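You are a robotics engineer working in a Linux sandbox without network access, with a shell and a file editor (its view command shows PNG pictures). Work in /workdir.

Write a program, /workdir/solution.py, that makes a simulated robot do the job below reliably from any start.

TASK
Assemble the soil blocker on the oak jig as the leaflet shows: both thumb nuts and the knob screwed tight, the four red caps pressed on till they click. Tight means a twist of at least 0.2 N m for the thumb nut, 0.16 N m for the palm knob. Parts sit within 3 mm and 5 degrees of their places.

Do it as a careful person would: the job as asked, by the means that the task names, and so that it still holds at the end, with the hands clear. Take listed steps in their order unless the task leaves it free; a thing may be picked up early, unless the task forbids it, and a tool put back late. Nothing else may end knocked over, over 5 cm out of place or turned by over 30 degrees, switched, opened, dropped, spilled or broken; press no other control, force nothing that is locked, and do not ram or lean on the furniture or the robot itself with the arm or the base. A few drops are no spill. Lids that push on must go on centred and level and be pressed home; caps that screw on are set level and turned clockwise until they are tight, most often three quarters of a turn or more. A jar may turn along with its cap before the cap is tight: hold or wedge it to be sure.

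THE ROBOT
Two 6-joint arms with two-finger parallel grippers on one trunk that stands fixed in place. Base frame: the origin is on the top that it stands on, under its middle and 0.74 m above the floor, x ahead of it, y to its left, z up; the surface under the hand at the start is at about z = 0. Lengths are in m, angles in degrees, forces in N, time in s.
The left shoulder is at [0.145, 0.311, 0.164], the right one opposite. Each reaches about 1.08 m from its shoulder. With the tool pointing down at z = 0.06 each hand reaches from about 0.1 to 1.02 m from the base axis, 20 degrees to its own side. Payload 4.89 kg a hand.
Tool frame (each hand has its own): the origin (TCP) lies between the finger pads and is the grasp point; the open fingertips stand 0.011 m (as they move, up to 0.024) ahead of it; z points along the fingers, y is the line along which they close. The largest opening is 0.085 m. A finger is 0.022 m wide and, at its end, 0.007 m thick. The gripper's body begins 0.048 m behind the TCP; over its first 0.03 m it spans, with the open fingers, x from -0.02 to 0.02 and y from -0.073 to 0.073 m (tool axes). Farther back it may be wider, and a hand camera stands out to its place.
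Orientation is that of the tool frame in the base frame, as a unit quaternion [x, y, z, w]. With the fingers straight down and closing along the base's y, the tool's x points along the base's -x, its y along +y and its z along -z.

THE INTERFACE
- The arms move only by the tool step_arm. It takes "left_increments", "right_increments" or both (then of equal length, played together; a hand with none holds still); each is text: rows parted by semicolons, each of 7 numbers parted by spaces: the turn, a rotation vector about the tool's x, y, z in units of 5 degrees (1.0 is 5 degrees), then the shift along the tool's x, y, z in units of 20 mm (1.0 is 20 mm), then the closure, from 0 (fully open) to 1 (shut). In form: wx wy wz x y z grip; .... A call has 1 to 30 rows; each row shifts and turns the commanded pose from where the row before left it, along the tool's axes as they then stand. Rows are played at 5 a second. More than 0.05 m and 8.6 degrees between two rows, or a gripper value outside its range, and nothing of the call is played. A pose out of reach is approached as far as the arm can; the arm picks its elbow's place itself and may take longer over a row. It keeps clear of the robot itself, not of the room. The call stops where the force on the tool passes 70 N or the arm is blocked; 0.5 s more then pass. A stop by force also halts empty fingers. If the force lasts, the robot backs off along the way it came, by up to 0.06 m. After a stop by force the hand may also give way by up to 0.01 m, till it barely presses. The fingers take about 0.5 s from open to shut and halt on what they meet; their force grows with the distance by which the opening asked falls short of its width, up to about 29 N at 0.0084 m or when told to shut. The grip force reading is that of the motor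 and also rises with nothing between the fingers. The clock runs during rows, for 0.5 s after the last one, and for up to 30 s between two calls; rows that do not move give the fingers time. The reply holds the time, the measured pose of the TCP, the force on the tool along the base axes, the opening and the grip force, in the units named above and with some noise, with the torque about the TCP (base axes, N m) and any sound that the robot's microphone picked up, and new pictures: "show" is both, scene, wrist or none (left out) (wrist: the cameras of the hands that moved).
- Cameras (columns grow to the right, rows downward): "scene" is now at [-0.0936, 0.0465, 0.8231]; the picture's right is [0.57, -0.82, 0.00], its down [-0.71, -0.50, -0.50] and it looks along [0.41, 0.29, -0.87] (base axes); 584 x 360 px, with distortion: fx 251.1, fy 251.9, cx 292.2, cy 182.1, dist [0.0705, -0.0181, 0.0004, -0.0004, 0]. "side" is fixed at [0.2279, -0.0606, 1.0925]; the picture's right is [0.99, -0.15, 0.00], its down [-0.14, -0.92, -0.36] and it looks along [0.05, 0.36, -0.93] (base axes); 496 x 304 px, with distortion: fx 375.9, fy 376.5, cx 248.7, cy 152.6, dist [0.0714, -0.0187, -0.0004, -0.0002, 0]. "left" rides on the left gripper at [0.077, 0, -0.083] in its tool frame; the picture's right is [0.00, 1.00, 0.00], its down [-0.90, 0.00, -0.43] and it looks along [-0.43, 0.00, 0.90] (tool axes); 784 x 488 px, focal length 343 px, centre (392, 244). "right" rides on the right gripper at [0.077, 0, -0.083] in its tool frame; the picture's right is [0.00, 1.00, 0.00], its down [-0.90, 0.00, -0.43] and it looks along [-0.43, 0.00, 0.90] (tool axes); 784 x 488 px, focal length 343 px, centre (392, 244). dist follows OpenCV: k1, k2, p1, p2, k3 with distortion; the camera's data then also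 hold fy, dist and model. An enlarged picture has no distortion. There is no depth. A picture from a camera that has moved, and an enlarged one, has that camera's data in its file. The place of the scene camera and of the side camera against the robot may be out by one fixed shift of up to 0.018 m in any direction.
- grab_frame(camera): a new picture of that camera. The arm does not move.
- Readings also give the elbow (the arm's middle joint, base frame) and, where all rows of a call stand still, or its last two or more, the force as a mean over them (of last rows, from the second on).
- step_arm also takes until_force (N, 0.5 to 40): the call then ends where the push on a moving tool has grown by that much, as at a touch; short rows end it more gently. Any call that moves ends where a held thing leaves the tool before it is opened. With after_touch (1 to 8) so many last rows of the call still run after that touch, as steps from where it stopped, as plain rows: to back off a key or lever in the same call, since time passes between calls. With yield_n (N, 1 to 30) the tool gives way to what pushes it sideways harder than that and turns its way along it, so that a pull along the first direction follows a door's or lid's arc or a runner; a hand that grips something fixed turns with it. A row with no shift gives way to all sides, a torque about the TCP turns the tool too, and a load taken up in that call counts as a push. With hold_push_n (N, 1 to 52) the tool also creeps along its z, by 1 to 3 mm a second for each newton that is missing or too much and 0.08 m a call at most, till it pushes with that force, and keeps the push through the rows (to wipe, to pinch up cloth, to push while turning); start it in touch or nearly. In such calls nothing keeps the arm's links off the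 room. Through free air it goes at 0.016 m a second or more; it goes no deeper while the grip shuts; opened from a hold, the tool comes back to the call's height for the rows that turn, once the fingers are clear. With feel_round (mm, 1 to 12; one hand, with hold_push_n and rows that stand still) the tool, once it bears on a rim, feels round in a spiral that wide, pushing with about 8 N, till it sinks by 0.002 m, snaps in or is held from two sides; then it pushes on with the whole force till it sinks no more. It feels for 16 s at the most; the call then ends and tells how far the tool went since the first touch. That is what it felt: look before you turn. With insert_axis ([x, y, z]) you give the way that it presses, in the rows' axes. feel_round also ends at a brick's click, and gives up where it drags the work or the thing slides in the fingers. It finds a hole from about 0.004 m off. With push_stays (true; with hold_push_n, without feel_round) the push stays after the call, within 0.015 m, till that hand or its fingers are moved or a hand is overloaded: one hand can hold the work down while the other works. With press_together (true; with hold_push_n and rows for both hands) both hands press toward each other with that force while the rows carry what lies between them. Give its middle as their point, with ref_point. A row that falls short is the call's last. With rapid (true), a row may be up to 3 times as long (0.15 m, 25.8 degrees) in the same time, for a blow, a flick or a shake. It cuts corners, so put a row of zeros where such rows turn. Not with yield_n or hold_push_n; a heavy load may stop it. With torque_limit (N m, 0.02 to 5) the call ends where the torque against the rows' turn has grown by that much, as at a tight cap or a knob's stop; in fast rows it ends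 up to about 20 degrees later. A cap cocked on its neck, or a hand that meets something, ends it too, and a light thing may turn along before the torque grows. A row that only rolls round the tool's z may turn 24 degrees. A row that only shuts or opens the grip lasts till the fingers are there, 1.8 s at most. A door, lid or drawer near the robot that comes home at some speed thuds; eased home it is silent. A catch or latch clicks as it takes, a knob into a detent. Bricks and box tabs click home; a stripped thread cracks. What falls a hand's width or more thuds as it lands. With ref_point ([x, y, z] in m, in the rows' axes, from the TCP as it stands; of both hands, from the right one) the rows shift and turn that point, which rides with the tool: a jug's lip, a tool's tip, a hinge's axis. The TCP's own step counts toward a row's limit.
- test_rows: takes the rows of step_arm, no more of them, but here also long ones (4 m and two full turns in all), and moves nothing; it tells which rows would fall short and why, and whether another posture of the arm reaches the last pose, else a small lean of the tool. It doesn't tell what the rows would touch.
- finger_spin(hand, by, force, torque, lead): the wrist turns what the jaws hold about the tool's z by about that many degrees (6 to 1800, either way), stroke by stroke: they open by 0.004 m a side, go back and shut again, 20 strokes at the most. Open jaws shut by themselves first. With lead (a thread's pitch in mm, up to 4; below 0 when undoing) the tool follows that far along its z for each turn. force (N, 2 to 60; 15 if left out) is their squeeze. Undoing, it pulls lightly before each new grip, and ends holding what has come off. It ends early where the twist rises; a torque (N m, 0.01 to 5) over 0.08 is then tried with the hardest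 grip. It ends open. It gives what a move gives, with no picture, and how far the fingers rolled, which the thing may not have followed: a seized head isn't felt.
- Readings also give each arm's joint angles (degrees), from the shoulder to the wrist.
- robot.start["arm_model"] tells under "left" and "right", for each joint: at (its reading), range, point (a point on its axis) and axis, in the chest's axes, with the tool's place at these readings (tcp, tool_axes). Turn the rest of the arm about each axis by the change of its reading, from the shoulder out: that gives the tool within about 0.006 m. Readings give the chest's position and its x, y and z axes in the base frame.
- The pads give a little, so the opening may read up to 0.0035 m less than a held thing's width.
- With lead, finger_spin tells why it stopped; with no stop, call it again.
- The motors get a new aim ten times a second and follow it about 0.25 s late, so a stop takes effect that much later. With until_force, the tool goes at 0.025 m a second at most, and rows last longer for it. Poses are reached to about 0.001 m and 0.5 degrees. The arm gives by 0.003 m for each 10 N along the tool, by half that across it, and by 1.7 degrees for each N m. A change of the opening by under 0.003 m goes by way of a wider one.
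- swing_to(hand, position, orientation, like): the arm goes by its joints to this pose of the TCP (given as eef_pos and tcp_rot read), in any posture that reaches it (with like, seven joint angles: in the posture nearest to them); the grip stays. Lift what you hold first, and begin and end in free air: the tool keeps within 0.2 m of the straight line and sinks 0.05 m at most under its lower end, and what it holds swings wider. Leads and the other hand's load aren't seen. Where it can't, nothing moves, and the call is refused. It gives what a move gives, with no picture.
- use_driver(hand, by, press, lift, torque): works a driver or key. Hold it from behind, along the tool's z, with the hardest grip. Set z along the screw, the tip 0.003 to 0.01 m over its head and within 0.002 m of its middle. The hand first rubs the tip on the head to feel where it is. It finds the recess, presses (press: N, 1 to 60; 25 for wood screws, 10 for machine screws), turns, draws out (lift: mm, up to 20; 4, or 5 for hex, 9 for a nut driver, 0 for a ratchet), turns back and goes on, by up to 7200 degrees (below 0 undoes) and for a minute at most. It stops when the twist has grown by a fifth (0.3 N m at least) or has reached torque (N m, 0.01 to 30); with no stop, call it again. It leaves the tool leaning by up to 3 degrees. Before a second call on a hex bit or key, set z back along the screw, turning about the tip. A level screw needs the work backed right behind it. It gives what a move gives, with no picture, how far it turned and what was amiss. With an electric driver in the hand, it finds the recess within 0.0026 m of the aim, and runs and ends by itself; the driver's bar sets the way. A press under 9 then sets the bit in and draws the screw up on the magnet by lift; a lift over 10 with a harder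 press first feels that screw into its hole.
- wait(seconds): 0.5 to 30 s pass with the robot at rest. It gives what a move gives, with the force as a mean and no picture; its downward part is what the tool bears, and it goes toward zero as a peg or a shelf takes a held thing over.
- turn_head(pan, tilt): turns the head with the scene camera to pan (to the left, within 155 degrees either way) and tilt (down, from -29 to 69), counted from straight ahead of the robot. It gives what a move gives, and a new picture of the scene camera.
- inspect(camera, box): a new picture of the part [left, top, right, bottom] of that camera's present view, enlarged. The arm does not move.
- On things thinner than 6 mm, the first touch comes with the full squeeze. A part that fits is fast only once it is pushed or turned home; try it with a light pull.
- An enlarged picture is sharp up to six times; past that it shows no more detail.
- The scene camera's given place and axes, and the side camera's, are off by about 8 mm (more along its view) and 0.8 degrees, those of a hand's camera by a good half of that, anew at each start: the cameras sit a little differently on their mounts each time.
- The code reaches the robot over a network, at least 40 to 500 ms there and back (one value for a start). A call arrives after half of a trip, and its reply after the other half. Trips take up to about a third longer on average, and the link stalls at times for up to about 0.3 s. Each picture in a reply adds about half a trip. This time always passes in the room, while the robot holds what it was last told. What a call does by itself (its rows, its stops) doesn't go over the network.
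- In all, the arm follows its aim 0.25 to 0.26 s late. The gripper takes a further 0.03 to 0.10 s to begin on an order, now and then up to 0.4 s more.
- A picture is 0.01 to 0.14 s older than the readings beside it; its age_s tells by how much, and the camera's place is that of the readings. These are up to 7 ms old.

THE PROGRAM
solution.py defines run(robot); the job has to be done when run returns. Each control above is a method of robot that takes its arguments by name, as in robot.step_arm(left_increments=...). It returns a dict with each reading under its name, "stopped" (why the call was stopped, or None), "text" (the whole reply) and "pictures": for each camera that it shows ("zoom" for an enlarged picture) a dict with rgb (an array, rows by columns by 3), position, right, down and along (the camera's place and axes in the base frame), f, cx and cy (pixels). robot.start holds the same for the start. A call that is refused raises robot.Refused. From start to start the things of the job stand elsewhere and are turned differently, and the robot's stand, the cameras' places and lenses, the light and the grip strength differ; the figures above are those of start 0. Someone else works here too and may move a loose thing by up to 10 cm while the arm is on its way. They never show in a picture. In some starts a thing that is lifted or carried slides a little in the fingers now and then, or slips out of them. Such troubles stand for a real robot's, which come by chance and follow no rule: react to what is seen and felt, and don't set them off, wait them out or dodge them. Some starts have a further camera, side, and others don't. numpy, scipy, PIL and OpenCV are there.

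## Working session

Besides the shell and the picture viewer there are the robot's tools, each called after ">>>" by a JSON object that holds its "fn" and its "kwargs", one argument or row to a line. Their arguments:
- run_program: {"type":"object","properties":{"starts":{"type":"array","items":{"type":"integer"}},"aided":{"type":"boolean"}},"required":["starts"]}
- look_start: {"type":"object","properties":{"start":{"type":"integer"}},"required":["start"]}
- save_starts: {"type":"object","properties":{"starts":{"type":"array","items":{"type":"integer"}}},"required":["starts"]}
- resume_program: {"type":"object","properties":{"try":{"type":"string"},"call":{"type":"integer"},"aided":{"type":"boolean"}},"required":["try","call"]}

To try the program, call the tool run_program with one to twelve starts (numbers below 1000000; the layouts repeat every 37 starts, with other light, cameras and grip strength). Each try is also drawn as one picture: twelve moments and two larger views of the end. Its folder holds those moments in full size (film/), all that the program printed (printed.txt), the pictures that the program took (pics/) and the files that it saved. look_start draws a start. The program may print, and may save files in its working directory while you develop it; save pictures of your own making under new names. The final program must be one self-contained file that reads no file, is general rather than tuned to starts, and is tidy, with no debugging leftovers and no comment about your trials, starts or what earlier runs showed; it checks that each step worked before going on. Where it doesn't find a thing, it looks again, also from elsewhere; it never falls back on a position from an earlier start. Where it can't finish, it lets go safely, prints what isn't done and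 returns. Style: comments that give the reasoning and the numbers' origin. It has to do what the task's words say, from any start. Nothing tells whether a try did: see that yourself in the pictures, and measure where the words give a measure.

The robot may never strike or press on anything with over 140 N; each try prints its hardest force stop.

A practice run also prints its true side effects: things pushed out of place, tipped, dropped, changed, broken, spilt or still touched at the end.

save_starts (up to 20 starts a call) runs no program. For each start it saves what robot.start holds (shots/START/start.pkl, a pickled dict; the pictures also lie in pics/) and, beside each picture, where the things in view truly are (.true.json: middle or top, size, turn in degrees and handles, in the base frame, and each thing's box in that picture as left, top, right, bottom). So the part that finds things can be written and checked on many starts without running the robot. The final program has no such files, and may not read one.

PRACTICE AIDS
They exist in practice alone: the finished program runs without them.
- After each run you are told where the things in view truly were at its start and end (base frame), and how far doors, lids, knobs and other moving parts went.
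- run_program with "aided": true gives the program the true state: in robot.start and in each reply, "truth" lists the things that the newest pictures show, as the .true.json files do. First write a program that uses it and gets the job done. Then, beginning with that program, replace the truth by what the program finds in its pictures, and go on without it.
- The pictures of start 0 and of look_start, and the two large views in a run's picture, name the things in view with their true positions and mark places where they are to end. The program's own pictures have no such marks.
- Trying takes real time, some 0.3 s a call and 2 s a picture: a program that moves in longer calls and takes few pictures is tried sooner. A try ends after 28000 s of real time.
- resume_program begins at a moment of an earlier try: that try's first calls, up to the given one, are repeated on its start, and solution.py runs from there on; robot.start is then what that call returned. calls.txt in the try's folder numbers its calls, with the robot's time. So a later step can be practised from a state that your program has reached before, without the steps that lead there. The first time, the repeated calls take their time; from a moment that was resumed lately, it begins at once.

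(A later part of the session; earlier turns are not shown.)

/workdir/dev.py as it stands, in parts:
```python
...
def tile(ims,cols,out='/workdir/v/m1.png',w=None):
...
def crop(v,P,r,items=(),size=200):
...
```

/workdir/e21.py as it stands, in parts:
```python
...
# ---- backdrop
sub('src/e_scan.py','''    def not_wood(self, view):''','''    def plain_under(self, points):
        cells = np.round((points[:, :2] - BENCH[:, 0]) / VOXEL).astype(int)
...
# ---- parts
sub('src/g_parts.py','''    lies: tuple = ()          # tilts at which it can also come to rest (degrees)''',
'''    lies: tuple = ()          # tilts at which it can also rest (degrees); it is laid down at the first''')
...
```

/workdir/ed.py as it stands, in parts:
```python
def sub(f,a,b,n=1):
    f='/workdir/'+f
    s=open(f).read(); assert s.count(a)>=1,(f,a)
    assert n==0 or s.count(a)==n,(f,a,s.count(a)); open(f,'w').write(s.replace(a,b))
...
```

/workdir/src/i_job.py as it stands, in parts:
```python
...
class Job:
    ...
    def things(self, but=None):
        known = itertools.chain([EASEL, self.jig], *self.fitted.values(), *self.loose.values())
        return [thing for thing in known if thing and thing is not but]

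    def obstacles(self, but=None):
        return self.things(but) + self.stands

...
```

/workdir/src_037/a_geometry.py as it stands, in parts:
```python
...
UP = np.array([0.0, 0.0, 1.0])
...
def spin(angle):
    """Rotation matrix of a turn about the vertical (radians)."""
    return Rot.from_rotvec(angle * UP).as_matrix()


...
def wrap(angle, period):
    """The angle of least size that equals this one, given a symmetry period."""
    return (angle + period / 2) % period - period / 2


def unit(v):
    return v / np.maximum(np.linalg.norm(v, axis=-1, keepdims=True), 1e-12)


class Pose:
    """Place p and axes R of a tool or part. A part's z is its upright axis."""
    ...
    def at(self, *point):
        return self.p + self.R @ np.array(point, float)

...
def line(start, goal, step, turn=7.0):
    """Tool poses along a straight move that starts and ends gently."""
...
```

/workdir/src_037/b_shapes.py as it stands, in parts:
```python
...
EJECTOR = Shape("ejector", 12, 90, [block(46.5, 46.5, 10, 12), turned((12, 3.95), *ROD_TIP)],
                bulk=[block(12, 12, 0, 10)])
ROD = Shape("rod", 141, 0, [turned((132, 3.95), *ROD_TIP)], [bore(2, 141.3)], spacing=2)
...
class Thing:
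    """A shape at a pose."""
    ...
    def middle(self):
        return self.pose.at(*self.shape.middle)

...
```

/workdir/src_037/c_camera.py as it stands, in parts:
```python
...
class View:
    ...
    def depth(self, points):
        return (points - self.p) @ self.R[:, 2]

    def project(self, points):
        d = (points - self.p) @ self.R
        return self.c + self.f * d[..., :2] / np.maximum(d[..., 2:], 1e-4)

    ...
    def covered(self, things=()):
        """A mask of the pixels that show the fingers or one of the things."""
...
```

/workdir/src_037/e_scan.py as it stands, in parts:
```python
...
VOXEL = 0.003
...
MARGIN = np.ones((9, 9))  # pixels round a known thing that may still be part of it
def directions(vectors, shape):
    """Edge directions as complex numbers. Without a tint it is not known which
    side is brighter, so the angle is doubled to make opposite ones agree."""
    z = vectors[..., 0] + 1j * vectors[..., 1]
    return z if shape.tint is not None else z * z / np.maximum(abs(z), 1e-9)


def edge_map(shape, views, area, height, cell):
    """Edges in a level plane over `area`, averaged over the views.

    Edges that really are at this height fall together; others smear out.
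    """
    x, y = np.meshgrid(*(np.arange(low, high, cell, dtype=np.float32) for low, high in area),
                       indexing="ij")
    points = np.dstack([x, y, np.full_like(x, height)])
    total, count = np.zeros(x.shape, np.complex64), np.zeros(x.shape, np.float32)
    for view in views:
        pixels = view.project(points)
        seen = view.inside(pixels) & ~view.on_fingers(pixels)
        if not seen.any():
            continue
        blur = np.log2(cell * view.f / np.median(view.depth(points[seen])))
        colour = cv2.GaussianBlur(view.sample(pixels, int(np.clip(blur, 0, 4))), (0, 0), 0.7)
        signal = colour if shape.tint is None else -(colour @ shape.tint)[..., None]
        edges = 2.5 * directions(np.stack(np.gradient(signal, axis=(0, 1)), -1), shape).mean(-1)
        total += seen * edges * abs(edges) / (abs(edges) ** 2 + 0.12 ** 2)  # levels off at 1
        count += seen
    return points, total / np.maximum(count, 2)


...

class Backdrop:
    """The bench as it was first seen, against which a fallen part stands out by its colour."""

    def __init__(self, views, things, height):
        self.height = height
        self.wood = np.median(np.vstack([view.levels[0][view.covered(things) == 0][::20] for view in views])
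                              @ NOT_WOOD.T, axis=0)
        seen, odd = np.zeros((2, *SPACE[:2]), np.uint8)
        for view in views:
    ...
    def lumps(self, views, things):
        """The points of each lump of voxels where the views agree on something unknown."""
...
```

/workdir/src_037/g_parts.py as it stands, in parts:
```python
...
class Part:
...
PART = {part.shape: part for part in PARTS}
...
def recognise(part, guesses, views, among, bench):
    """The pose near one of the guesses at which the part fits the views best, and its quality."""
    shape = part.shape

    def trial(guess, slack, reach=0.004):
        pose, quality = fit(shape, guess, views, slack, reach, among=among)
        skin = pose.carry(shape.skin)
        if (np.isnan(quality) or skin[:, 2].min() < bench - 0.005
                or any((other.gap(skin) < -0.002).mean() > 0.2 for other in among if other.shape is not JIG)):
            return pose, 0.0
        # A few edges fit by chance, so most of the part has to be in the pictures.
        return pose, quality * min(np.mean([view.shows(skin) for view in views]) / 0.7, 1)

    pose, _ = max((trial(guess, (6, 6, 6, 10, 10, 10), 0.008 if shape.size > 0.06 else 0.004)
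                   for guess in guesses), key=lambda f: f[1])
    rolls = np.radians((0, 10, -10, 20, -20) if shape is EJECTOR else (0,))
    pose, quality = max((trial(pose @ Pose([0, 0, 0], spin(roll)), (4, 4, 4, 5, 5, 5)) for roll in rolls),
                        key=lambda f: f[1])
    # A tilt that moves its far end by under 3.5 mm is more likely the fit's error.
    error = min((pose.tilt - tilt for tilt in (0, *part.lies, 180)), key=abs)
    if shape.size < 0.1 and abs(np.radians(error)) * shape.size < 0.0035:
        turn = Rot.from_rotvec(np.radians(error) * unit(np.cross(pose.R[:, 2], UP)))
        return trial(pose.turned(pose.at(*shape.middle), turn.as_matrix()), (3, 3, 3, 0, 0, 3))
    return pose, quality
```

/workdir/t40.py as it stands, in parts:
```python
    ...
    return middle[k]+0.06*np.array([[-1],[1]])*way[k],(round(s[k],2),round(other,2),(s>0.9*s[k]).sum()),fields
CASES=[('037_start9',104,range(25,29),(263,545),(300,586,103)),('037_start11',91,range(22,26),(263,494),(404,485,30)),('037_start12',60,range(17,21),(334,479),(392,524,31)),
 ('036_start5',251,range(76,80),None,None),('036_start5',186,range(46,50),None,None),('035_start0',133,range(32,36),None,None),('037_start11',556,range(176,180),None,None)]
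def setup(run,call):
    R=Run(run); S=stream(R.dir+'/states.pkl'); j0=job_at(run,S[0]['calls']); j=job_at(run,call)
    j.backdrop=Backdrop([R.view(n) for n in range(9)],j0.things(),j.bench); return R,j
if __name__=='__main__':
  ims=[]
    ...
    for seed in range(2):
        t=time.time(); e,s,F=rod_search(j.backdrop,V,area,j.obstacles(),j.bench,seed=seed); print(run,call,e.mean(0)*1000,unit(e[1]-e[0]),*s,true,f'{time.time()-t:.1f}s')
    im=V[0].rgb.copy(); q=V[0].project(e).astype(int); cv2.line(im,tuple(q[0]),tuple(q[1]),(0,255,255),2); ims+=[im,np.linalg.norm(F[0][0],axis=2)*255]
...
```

View /workdir/v/m1.png

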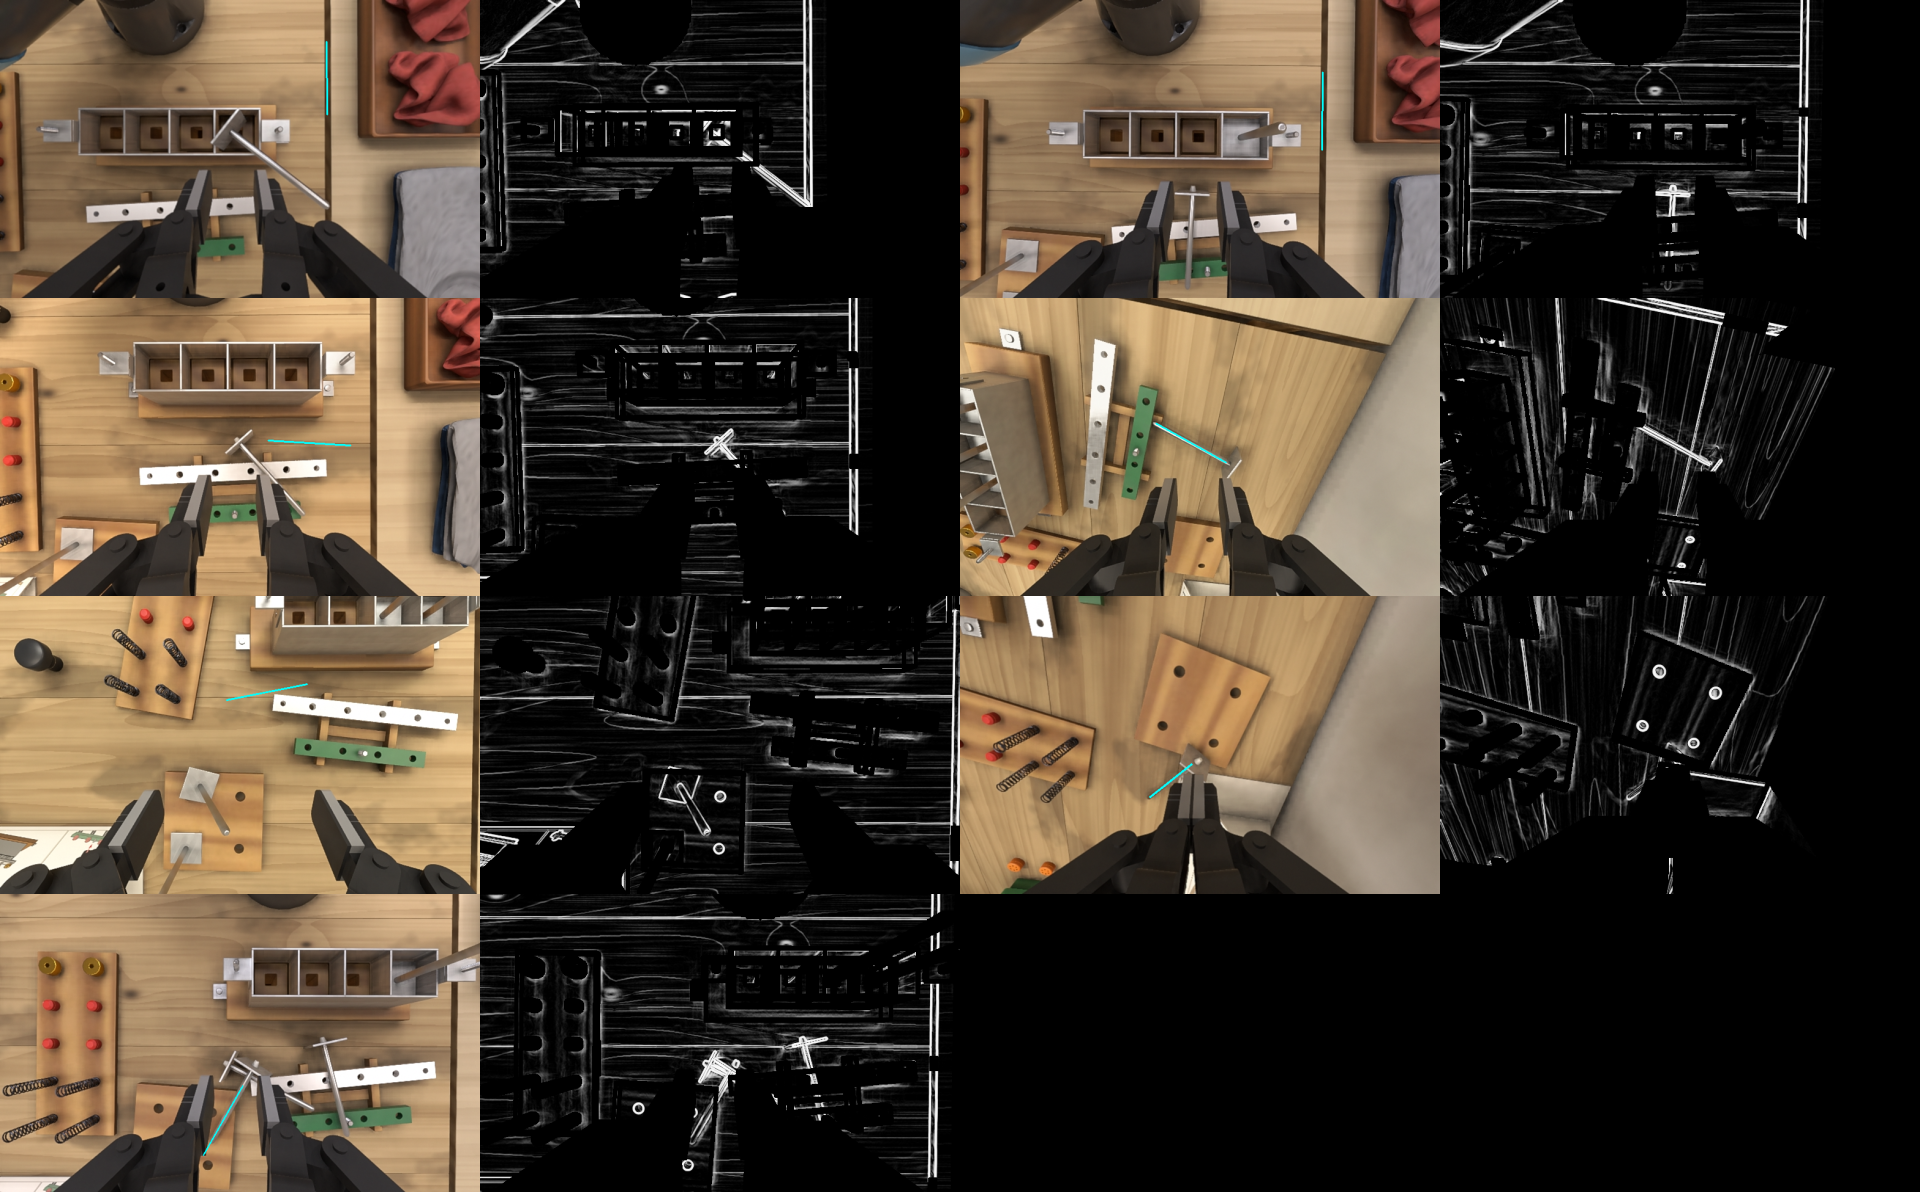

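```bash
cd /workdir && cat > t41.py <<'EOF'
from t40 import *
def edge_field(view):
    colour=cv2.GaussianBlur(view.levels[0],(0,0),0.8)
    edges=2.5*directions(np.stack(np.gradient(colour,axis=(1,0)),-1),ROD).mean(-1)
    edges=edges*abs(edges)/(abs(edges)**2+0.12**2)*(1-cv2.dilate(view.covered(),MARGIN))
    levels=[np.dstack([edges.real,edges.imag]).astype(np.float32)]
    for _ in range(3): levels.append(cv2.pyrDown(levels[-1]))
    return levels
def rod_search(lump,views,things,bench,seed=0,count=20000,N=200):
    random=np.random.default_rng(seed)
    fields=[edge_field(v) for v in views]
    share=np.linspace(-0.06,0.06,9)[:,None]
    def scores(middle,way,spread):
        points=middle+share*way; total=0
        for view,field in zip(views,fields):
            level=int(np.clip(np.log2(spread*view.f/np.median(view.depth(middle))),0,3))
            side=0.00395*unit(np.cross(way,middle-view.p))
            normal=-directions(unit(view.project(middle+0.01*way)-view.project(middle)),ROD)
            both=[]
            for sign in (1,-1):
                q=(view.project(points+sign*side)/2**level).clip(-10,5000).astype(np.float32)
                e=cv2.remap(field[level],q[...,0],q[...,1],cv2.INTER_LINEAR)
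                both.append((e[...,0]*normal.real+e[...,1]*normal.imag).mean(1))
            total=total+np.sqrt(np.min(both,0).clip(0))
        return total/len(views)*(points[...,2].min(1)>bench+0.002)*(middle[:,0,2]>bench+0.011)
    way=unit(random.normal(size=(count,1,3))); middle=random.choice(lump,(count,1))+random.uniform(0,0.07,(count,1,1))*way
    best=np.argsort(-scores(middle,way,0.006))[:N]; middle,way=middle[best],way[best]
    for spread in np.geomspace(0.006,0.0005,20):
        size=spread*np.linspace(0,1,16)[:,None,None,None]
        m=middle+size*(random.normal(size=(16,N,1,3))+3*random.normal(size=(16,N,1,1))*way)
        w=unit(way+size/0.06*random.normal(size=(16,N,1,3)))
        s=scores(m.reshape(-1,1,3),w.reshape(-1,1,3),spread).reshape(16,N)
        b=s.argmax(0),np.arange(N); middle,way,s=m[b],w[b],s[b]
    out=[]
    for k in np.argsort(-s):
        if len(out)<3 and all(np.linalg.norm(np.cross(middle[k]+0.05*np.array([[1],[-1]])*way[k]-m,w),axis=1).max()>0.012 for m,w,_ in out): out.append((middle[k,0],way[k,0],s[k]))
    return out
CASES=[('037_start9',104,range(25,29),(32,33,34),1,(300,586,103)),('037_start11',91,range(22,26),(26,27,28),0,(404,485,30)),('037_start12',60,range(17,21),(21,22,23),0,(392,524,31)),
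 ('036_start5',251,range(76,80),(),0,None),('036_start5',251,range(63,71),(71,72,73),0,None),('036_start5',186,range(46,50),(),0,None),('035_start0',133,range(32,36),(36,37,38),0,None),('037_start11',556,range(176,180),(180,181,182),0,None),('037_start9',84,range(10,14),(14,15,16),0,None)]
if __name__=='__main__':
  ims=[]
  for run,call,ns,close,li,true in CASES:
    R,j=setup(run,call); W=[R.view(n) for n in ns]; V=[R.view(n) for n in close]
    volume = 2 * sum(piece.hull.volume for piece in EJECTOR.solids) / VOXEL ** 3
    L=sorted(j.backdrop.lumps(W,j.things()),key=lambda l:abs(np.log(len(l)/volume)))
    if not L: print(run,call,'no lump'); continue
    for seed in range(2):
        t=time.time(); out=rod_search(L[li],W+V,j.obstacles(),j.bench,seed=seed); print(run,call,len(L),*[f'{(m*1000).round()} {w.round(2)} {s:.2f} |' for m,w,s in out],true,f'{time.time()-t:.1f}s')
    v=(V or W)[0]; im=v.rgb.copy()
    for (m,w,s),col in zip(out,[(0,255,255),(255,0,255),(0,0,255)]):
        q=v.project(m+0.06*np.array([[1],[-1]])*w).astype(int); cv2.line(im,tuple(q[0]),tuple(q[1]),col,2)
    ims+=[im]
  tile(ims,3,w=600)
EOF
python t41.py
```

```text
037_start9 104 2 [304. 591. 106.] [0.6  0.77 0.23] 0.72 | [306. 594. 105.] [-0.56 -0.83 -0.03] 0.68 | [305. 593. 105.] [-0.56 -0.71 -0.43] 0.67 | (300, 586, 103) 4.4s
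037_start9 104 2 [304. 591. 106.] [-0.6  -0.76 -0.23] 0.72 | [306. 594. 106.] [-0.55 -0.83 -0.  ] 0.67 | [305. 593. 105.] [0.56 0.7  0.44] 0.67 | (300, 586, 103) 4.2s
037_start11 91 3 [395. 485.  30.] [ 0.99 -0.05  0.13] 0.66 | [403. 485.  24.] [ 0.96 -0.05 -0.28] 0.60 | [307. 534.  14.] [-0.1   0.99 -0.13] 0.57 | (404, 485, 30) 4.2s
037_start11 91 3 [395. 485.  30.] [ 0.99 -0.04  0.12] 0.65 | [418. 484.  19.] [ 0.96 -0.04 -0.26] 0.60 | [307. 522.  20.] [0.08 1.   0.03] 0.60 | (404, 485, 30) 3.9s
037_start12 60 3 [397. 528.  28.] [ 0.72  0.69 -0.02] 0.61 | [307. 531.  15.] [ 0.07  1.   -0.03] 0.60 | [398. 527.  32.] [0.74 0.65 0.18] 0.60 | (392, 524, 31) 4.1s
037_start12 60 3 [386. 517.  30.] [0.74 0.68 0.04] 0.63 | [402. 529.  35.] [0.75 0.63 0.21] 0.59 | [308. 525.  20.] [-0.11  0.98 -0.19] 0.57 | (392, 524, 31) 3.4s
036_start5 251 1 [514. 520.  21.] [ 0.94 -0.33  0.09] 0.75 | [514. 520.  20.] [-0.94  0.3   0.14] 0.69 | [513. 519.  23.] [ 0.86 -0.42  0.3 ] 0.69 | None 1.8s
036_start5 251 1 [514. 520.  21.] [-0.94  0.33 -0.11] 0.75 | [516. 520.  22.] [-0.95  0.29  0.14] 0.69 | [512. 520.  24.] [ 0.89 -0.35  0.3 ] 0.69 | None 1.8s
036_start5 251 1 [389. 328.  14.] [-0.95  0.28 -0.14] 0.60 | [395. 326.  14.] [-0.94  0.33  0.13] 0.55 | [388. 329.  19.] [ 0.95 -0.16  0.26] 0.53 | None 5.2s
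036_start5 251 1 [389. 328.  14.] [ 0.95 -0.28  0.14] 0.59 | [395. 326.  14.] [-0.94  0.33  0.1 ] 0.54 | [398. 326.  20.] [-0.91  0.36  0.21] 0.53 | None 4.5s
036_start5 186 1 [490. 284.  84.] [0.12 0.36 0.92] 0.76 | [463. 276.  13.] [ 0.06 -0.99 -0.1 ] 0.62 | [461. 283.  15.] [-0.16 -0.97  0.2 ] 0.61 | None 1.5s
036_start5 186 1 [490. 284.  83.] [0.12 0.36 0.92] 0.76 | [463. 275.  13.] [ 0.07 -0.99 -0.13] 0.63 | [461. 285.  17.] [-0.2  -0.95  0.22] 0.61 | None 1.6s
035_start0 133 6 [543. 156.  25.] [-0.52 -0.82 -0.25] 0.56 | [543. 154.  31.] [-0.52 -0.85 -0.07] 0.47 | [539. 147.  31.] [-0.51 -0.84  0.17] 0.45 | None 3.3s
035_start0 133 6 [543. 156.  24.] [-0.52 -0.82 -0.23] 0.56 | [546. 160.  29.] [-0.49 -0.87  0.11] 0.45 | [537. 148.  23.] [-0.63 -0.78  0.05] 0.45 | None 3.7s
037_start11 556 5 [423. 349.  29.] [ 0.87 -0.47 -0.12] 0.77 | [422. 351.  25.] [ 0.87 -0.41 -0.28] 0.69 | [405. 402.  31.] [ 0.54  0.84 -0.04] 0.60 | None 4.0s
037_start11 556 5 [422. 349.  29.] [ 0.87 -0.47 -0.13] 0.77 | [422. 351.  26.] [ 0.87 -0.4  -0.28] 0.69 | [406. 403.  29.] [ 0.56  0.82 -0.08] 0.59 | None 4.0s
037_start9 84 2 [382. 497.  16.] [0.04 0.99 0.11] 0.58 | [390. 489.  30.] [-0.    0.99  0.13] 0.56 | [386. 489.  25.] [0.1  0.97 0.21] 0.56 | None 3.6s
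037_start9 84 2 [383. 482.  17.] [0.05 0.99 0.12] 0.59 | [386. 497.  22.] [-0.12  0.98 -0.16] 0.57 | [387. 478.  25.] [0.12 0.96 0.26] 0.55 | None 3.8s
```

View /workdir/v/m1.png

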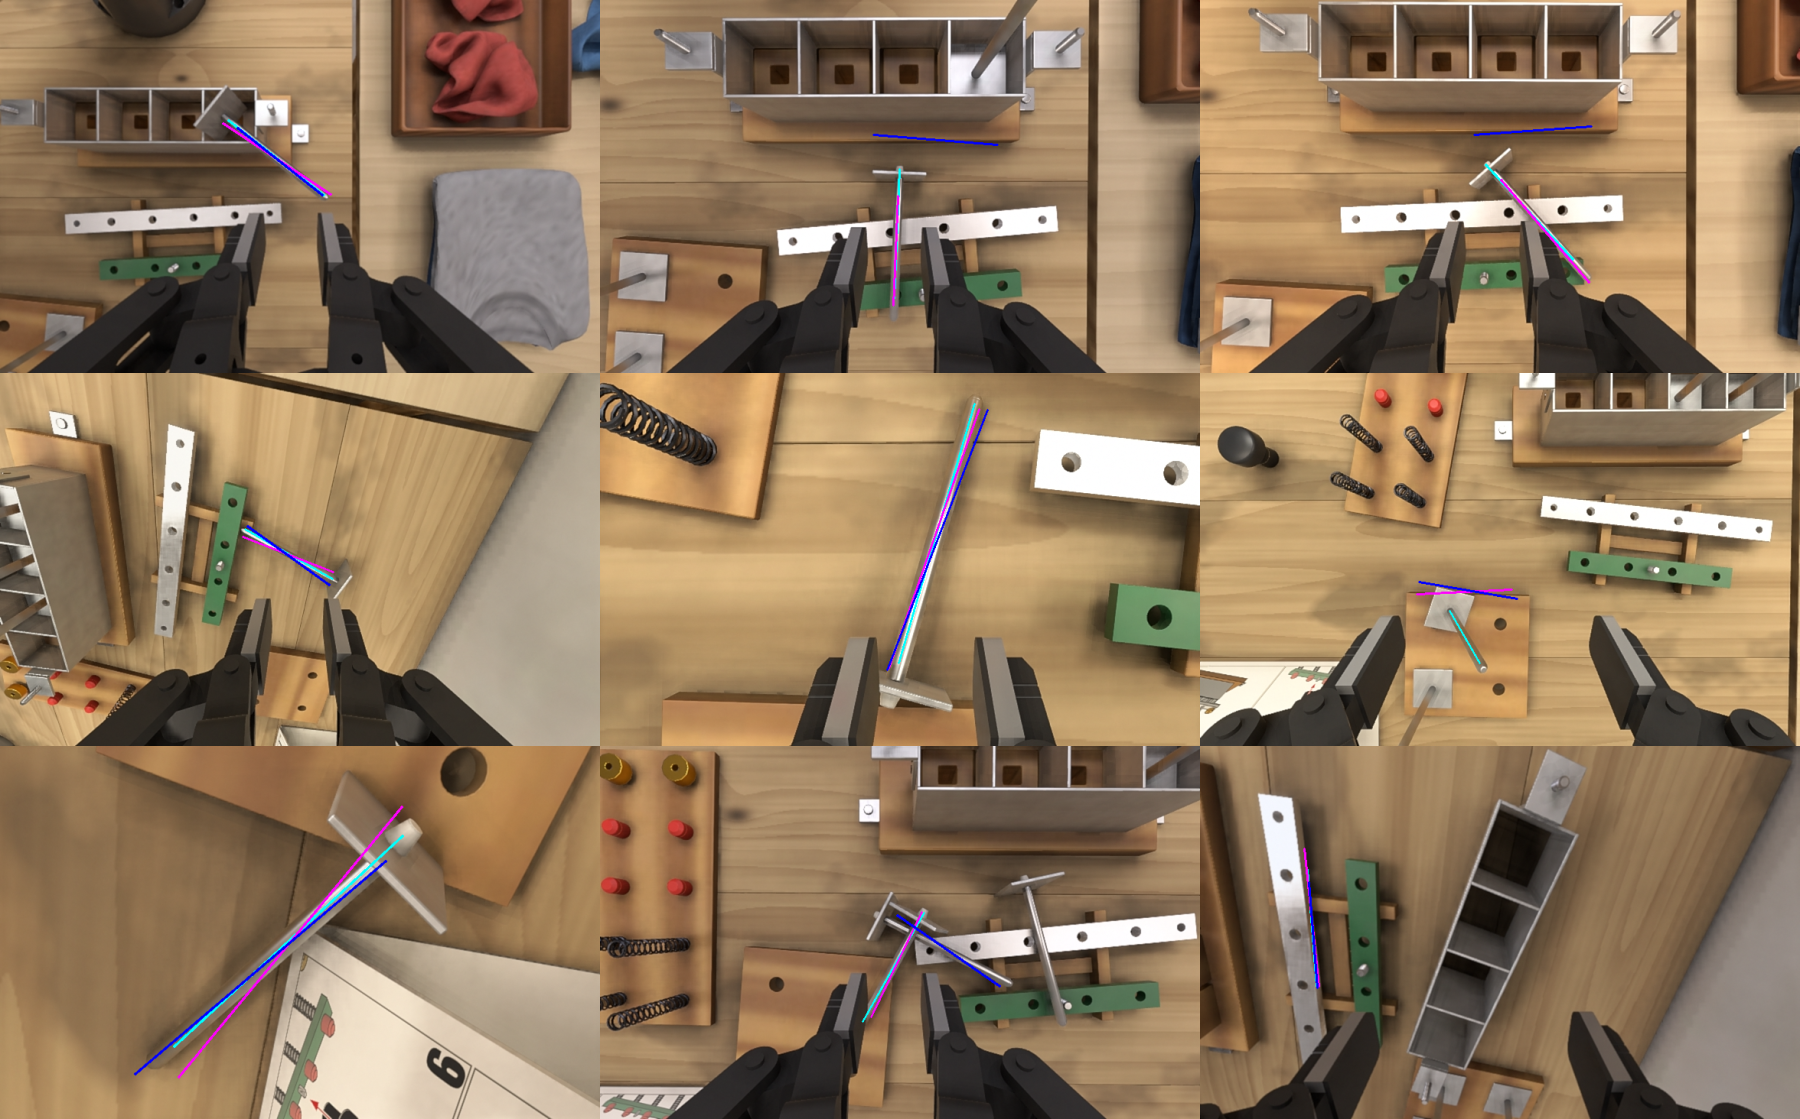

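```bash
cd /workdir && cat > e32.py <<'EOF'
from ed import *
sub('src/e_scan.py','''class Backdrop:''','''def rods_through(lump, views, bench):
    """The ejector's poses along the two likeliest lines through the lump.

    Its steel mirrors the wood, but the rod has two long straight edges. Random
    lines are moved about till edges of their own direction run along both sides.
    """
    fields = []
    for view in views:
        colour = cv2.GaussianBlur(view.levels[0], (0, 0), 0.8)
        edges = level_off(directions(np.stack(np.gradient(colour, axis=(1, 0)), -1), ROD).mean(-1))
        edges *= 1 - cv2.dilate(view.covered(), MARGIN)
        fields.append([np.dstack([edges.real, edges.imag]).astype(np.float32)])
        for _ in range(3):
            fields[-1].append(cv2.pyrDown(fields[-1][-1]))
    along = np.linspace(-0.06, 0.06, 9)[:, None]

    def merit(middle, way, blur):
        middle, way = middle.reshape(-1, 1, 3), way.reshape(-1, 1, 3)
        points, total = middle + along * way, 0
        for view, field in zip(views, fields):
            level = int(np.clip(np.log2(blur * view.f / np.median(view.depth(middle))), 0, 3))
            across = -directions(unit(view.project(middle + 0.01 * way) - view.project(middle)), ROD)
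            radius, sides = 0.00395 * unit(np.cross(way, middle - view.p)), []
            for side in (points + radius, points - radius):
                q = (view.project(side) / 2 ** level).clip(-10, 5000).astype(np.float32)
                edges = cv2.remap(field[level], q[..., 0], q[..., 1], cv2.INTER_LINEAR)
                sides.append((edges[..., 0] * across.real + edges[..., 1] * across.imag).mean(1))
            total = total + np.sqrt(np.minimum(*sides).clip(0))
        # The plate holds the rod's middle 13 mm over the bench, unlike a crack in the wood.
        return total * (points[..., 2].min(1) > bench + 0.002) * (middle[:, 0, 2] > bench + 0.011)

    random, count = np.random.default_rng(0), 200
    way = unit(random.normal(size=(100 * count, 3)))
    middle = random.choice(lump, len(way)) + random.uniform(0, 0.07, (len(way), 1)) * way
    best = np.argsort(-merit(middle, way, 0.006))[:count]
    for spread in np.geomspace(0.006, 0.0005, 20):
        shift, slide, turn = random.normal(size=(3, 16, count, 3)) * np.linspace(0, spread, 16)[:, None, None]
        middle, way = middle[best] + shift + 3 * slide[..., :1] * way[best], unit(way[best] + turn / 0.06)
        merits = merit(middle, way, spread).reshape(16, count)
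        best = merits.argmax(0), np.arange(count)
    order = np.argsort(-merits[best])
    middle, way = middle[best][order], way[best][order]
    second = np.argmax(np.linalg.norm(np.cross(middle - middle[0], way[0]), axis=1) > 0.012)
    poses = []
    for k, end, roll in itertools.product({0, second}, (1, -1), (0, 30, 60)):
        x, y, z = end * way[k]
        axes = Rot.from_euler("ZYZ", [np.arctan2(y, x), np.arccos(z), np.radians(roll)]).as_matrix()
        poses.append(Pose(middle[k] - 0.076 * axes[:, 2], axes))
    return poses


class Backdrop:''')
sub('src/e_scan.py','''def edge_map(''','''def level_off(edges):
    """Edge strengths that are near 1 for a part's edge and near 0 for wood grain."""
    return edges * abs(edges) / (abs(edges) ** 2 + 0.048 ** 2)


def edge_map(''')
sub('src/e_scan.py','''        edges = 2.5 * directions(np.stack(np.gradient(signal, axis=(0, 1)), -1), shape).mean(-1)
        total += seen * edges * abs(edges) / (abs(edges) ** 2 + 0.12 ** 2)  # levels off at 1
''','''        total += seen * level_off(directions(np.stack(np.gradient(signal, axis=(0, 1)), -1), shape).mean(-1))
''')
sub('src/g_parts.py','''    rolls = np.radians((0, 10, -10, 20, -20) if shape is EJECTOR else (0,))
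    pose, quality = max((trial(pose @ Pose([0, 0, 0], spin(roll)), (4, 4, 4, 5, 5, 5)) for roll in rolls),
                        key=lambda f: f[1])
''','''    # An ejector's rod fits at any roll and slide; only its plate tells them.
    changes = itertools.product((0, 0.006, -0.006, 0.012, -0.012), np.radians(range(0, 90, 15)))
    guesses = [pose @ Pose(slide * UP, spin(roll)) for slide, roll in (changes if shape is EJECTOR else [(0, 0)])]
    pose, quality = max((trial(guess, (4, 4, 4, 5, 5, 5)) for guess in guesses), key=lambda f: f[1])
''')
EOF
python e32.py; cat > t42.py <<'EOF'
from t41 import *
ims=[]
for run,call,ns,close,li,true in CASES[:-1]:
    R,j=setup(run,call); W=[R.view(n) for n in ns]; V=[R.view(n) for n in close]
    volume = 2 * sum(piece.hull.volume for piece in EJECTOR.solids) / VOXEL ** 3
    L=sorted(j.backdrop.lumps(W,j.things()),key=lambda l:abs(np.log(len(l)/volume)))
    t=time.time(); G=rods_through(L[li],W+V,j.bench)
    for U in (V or W,W+V):
        p,q=recognise(PART[EJECTOR],G,U,j.things(),j.bench); c=Thing(EJECTOR,p).corners
        print(run,call,len(U),round(q,2),((c.min(0)+c.max(0))*500).round(1),f'foot {c[:,2].min()*1000:.1f} tilt {p.tilt:.1f} roll {wrap(np.degrees(np.arctan2(p.R[2,1],p.R[2,0])),90):.1f}',true,f'{time.time()-t:.0f}s')
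    ims+=[crop(v,p.at(0,0,0.06),0.1,[(EJECTOR,p)],size=380) for v in ((V or W)[0],W[1])]
tile(ims,4)
EOF
python t42.py
```

```text
037_start9 104 3 0.43 [319.9 608.6 117.7] foot 87.0 tilt 105.5 roll 2.4 (300, 586, 103) 12s
037_start9 104 7 0.4 [316.8 603.8 120.1] foot 90.4 tilt 102.2 roll 17.6 (300, 586, 103) 42s
037_start11 91 3 0.63 [403.  485.5  27. ] foot -4.1 tilt 85.4 roll 26.2 (404, 485, 30) 18s
037_start11 91 7 0.46 [403.  482.2  37.2] foot 13.9 tilt 96.8 roll 0.4 (404, 485, 30) 45s
037_start12 60 3 0.5 [398.6 528.9  38.7] foot 9.9 tilt 97.0 roll -16.4 (392, 524, 31) 16s
037_start12 60 7 0.47 [398.3 528.7  36.4] foot 8.0 tilt 95.7 roll -14.8 (392, 524, 31) 44s
036_start5 251 4 0.64 [523.2 508.7  21.8] foot -1.7 tilt 93.0 roll -0.5 None 16s
036_start5 251 4 0.64 [523.2 508.7  21.8] foot -1.7 tilt 93.0 roll -0.5 None 27s
036_start5 251 3 0.56 [398.6 316.4  23.5] foot -0.9 tilt 99.9 roll 0.3 None 15s
036_start5 251 11 0.6 [398.4 316.2  23.2] foot -0.3 tilt 99.0 roll -0.3 None 54s
036_start5 186 4 0.92 [482.3 271.8  79.9] foot 13.1 tilt 22.7 roll -0.9 None 20s
036_start5 186 4 0.92 [482.3 271.8  79.9] foot 13.1 tilt 22.7 roll -0.9 None 37s
035_start0 133 3 0.67 [548.5 156.8  31. ] foot 1.6 tilt 104.7 roll -0.5 None 13s
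035_start0 133 7 0.56 [549.  155.8  32.7] foot 3.3 tilt 104.3 roll 2.0 None 31s
037_start11 556 3 0.77 [425.5 356.7  38.3] foot 8.8 tilt 98.7 roll -19.2 None 22s
037_start11 556 7 0.76 [425.7 356.5  37.8] foot 8.8 tilt 98.4 roll -17.6 None 54s
```

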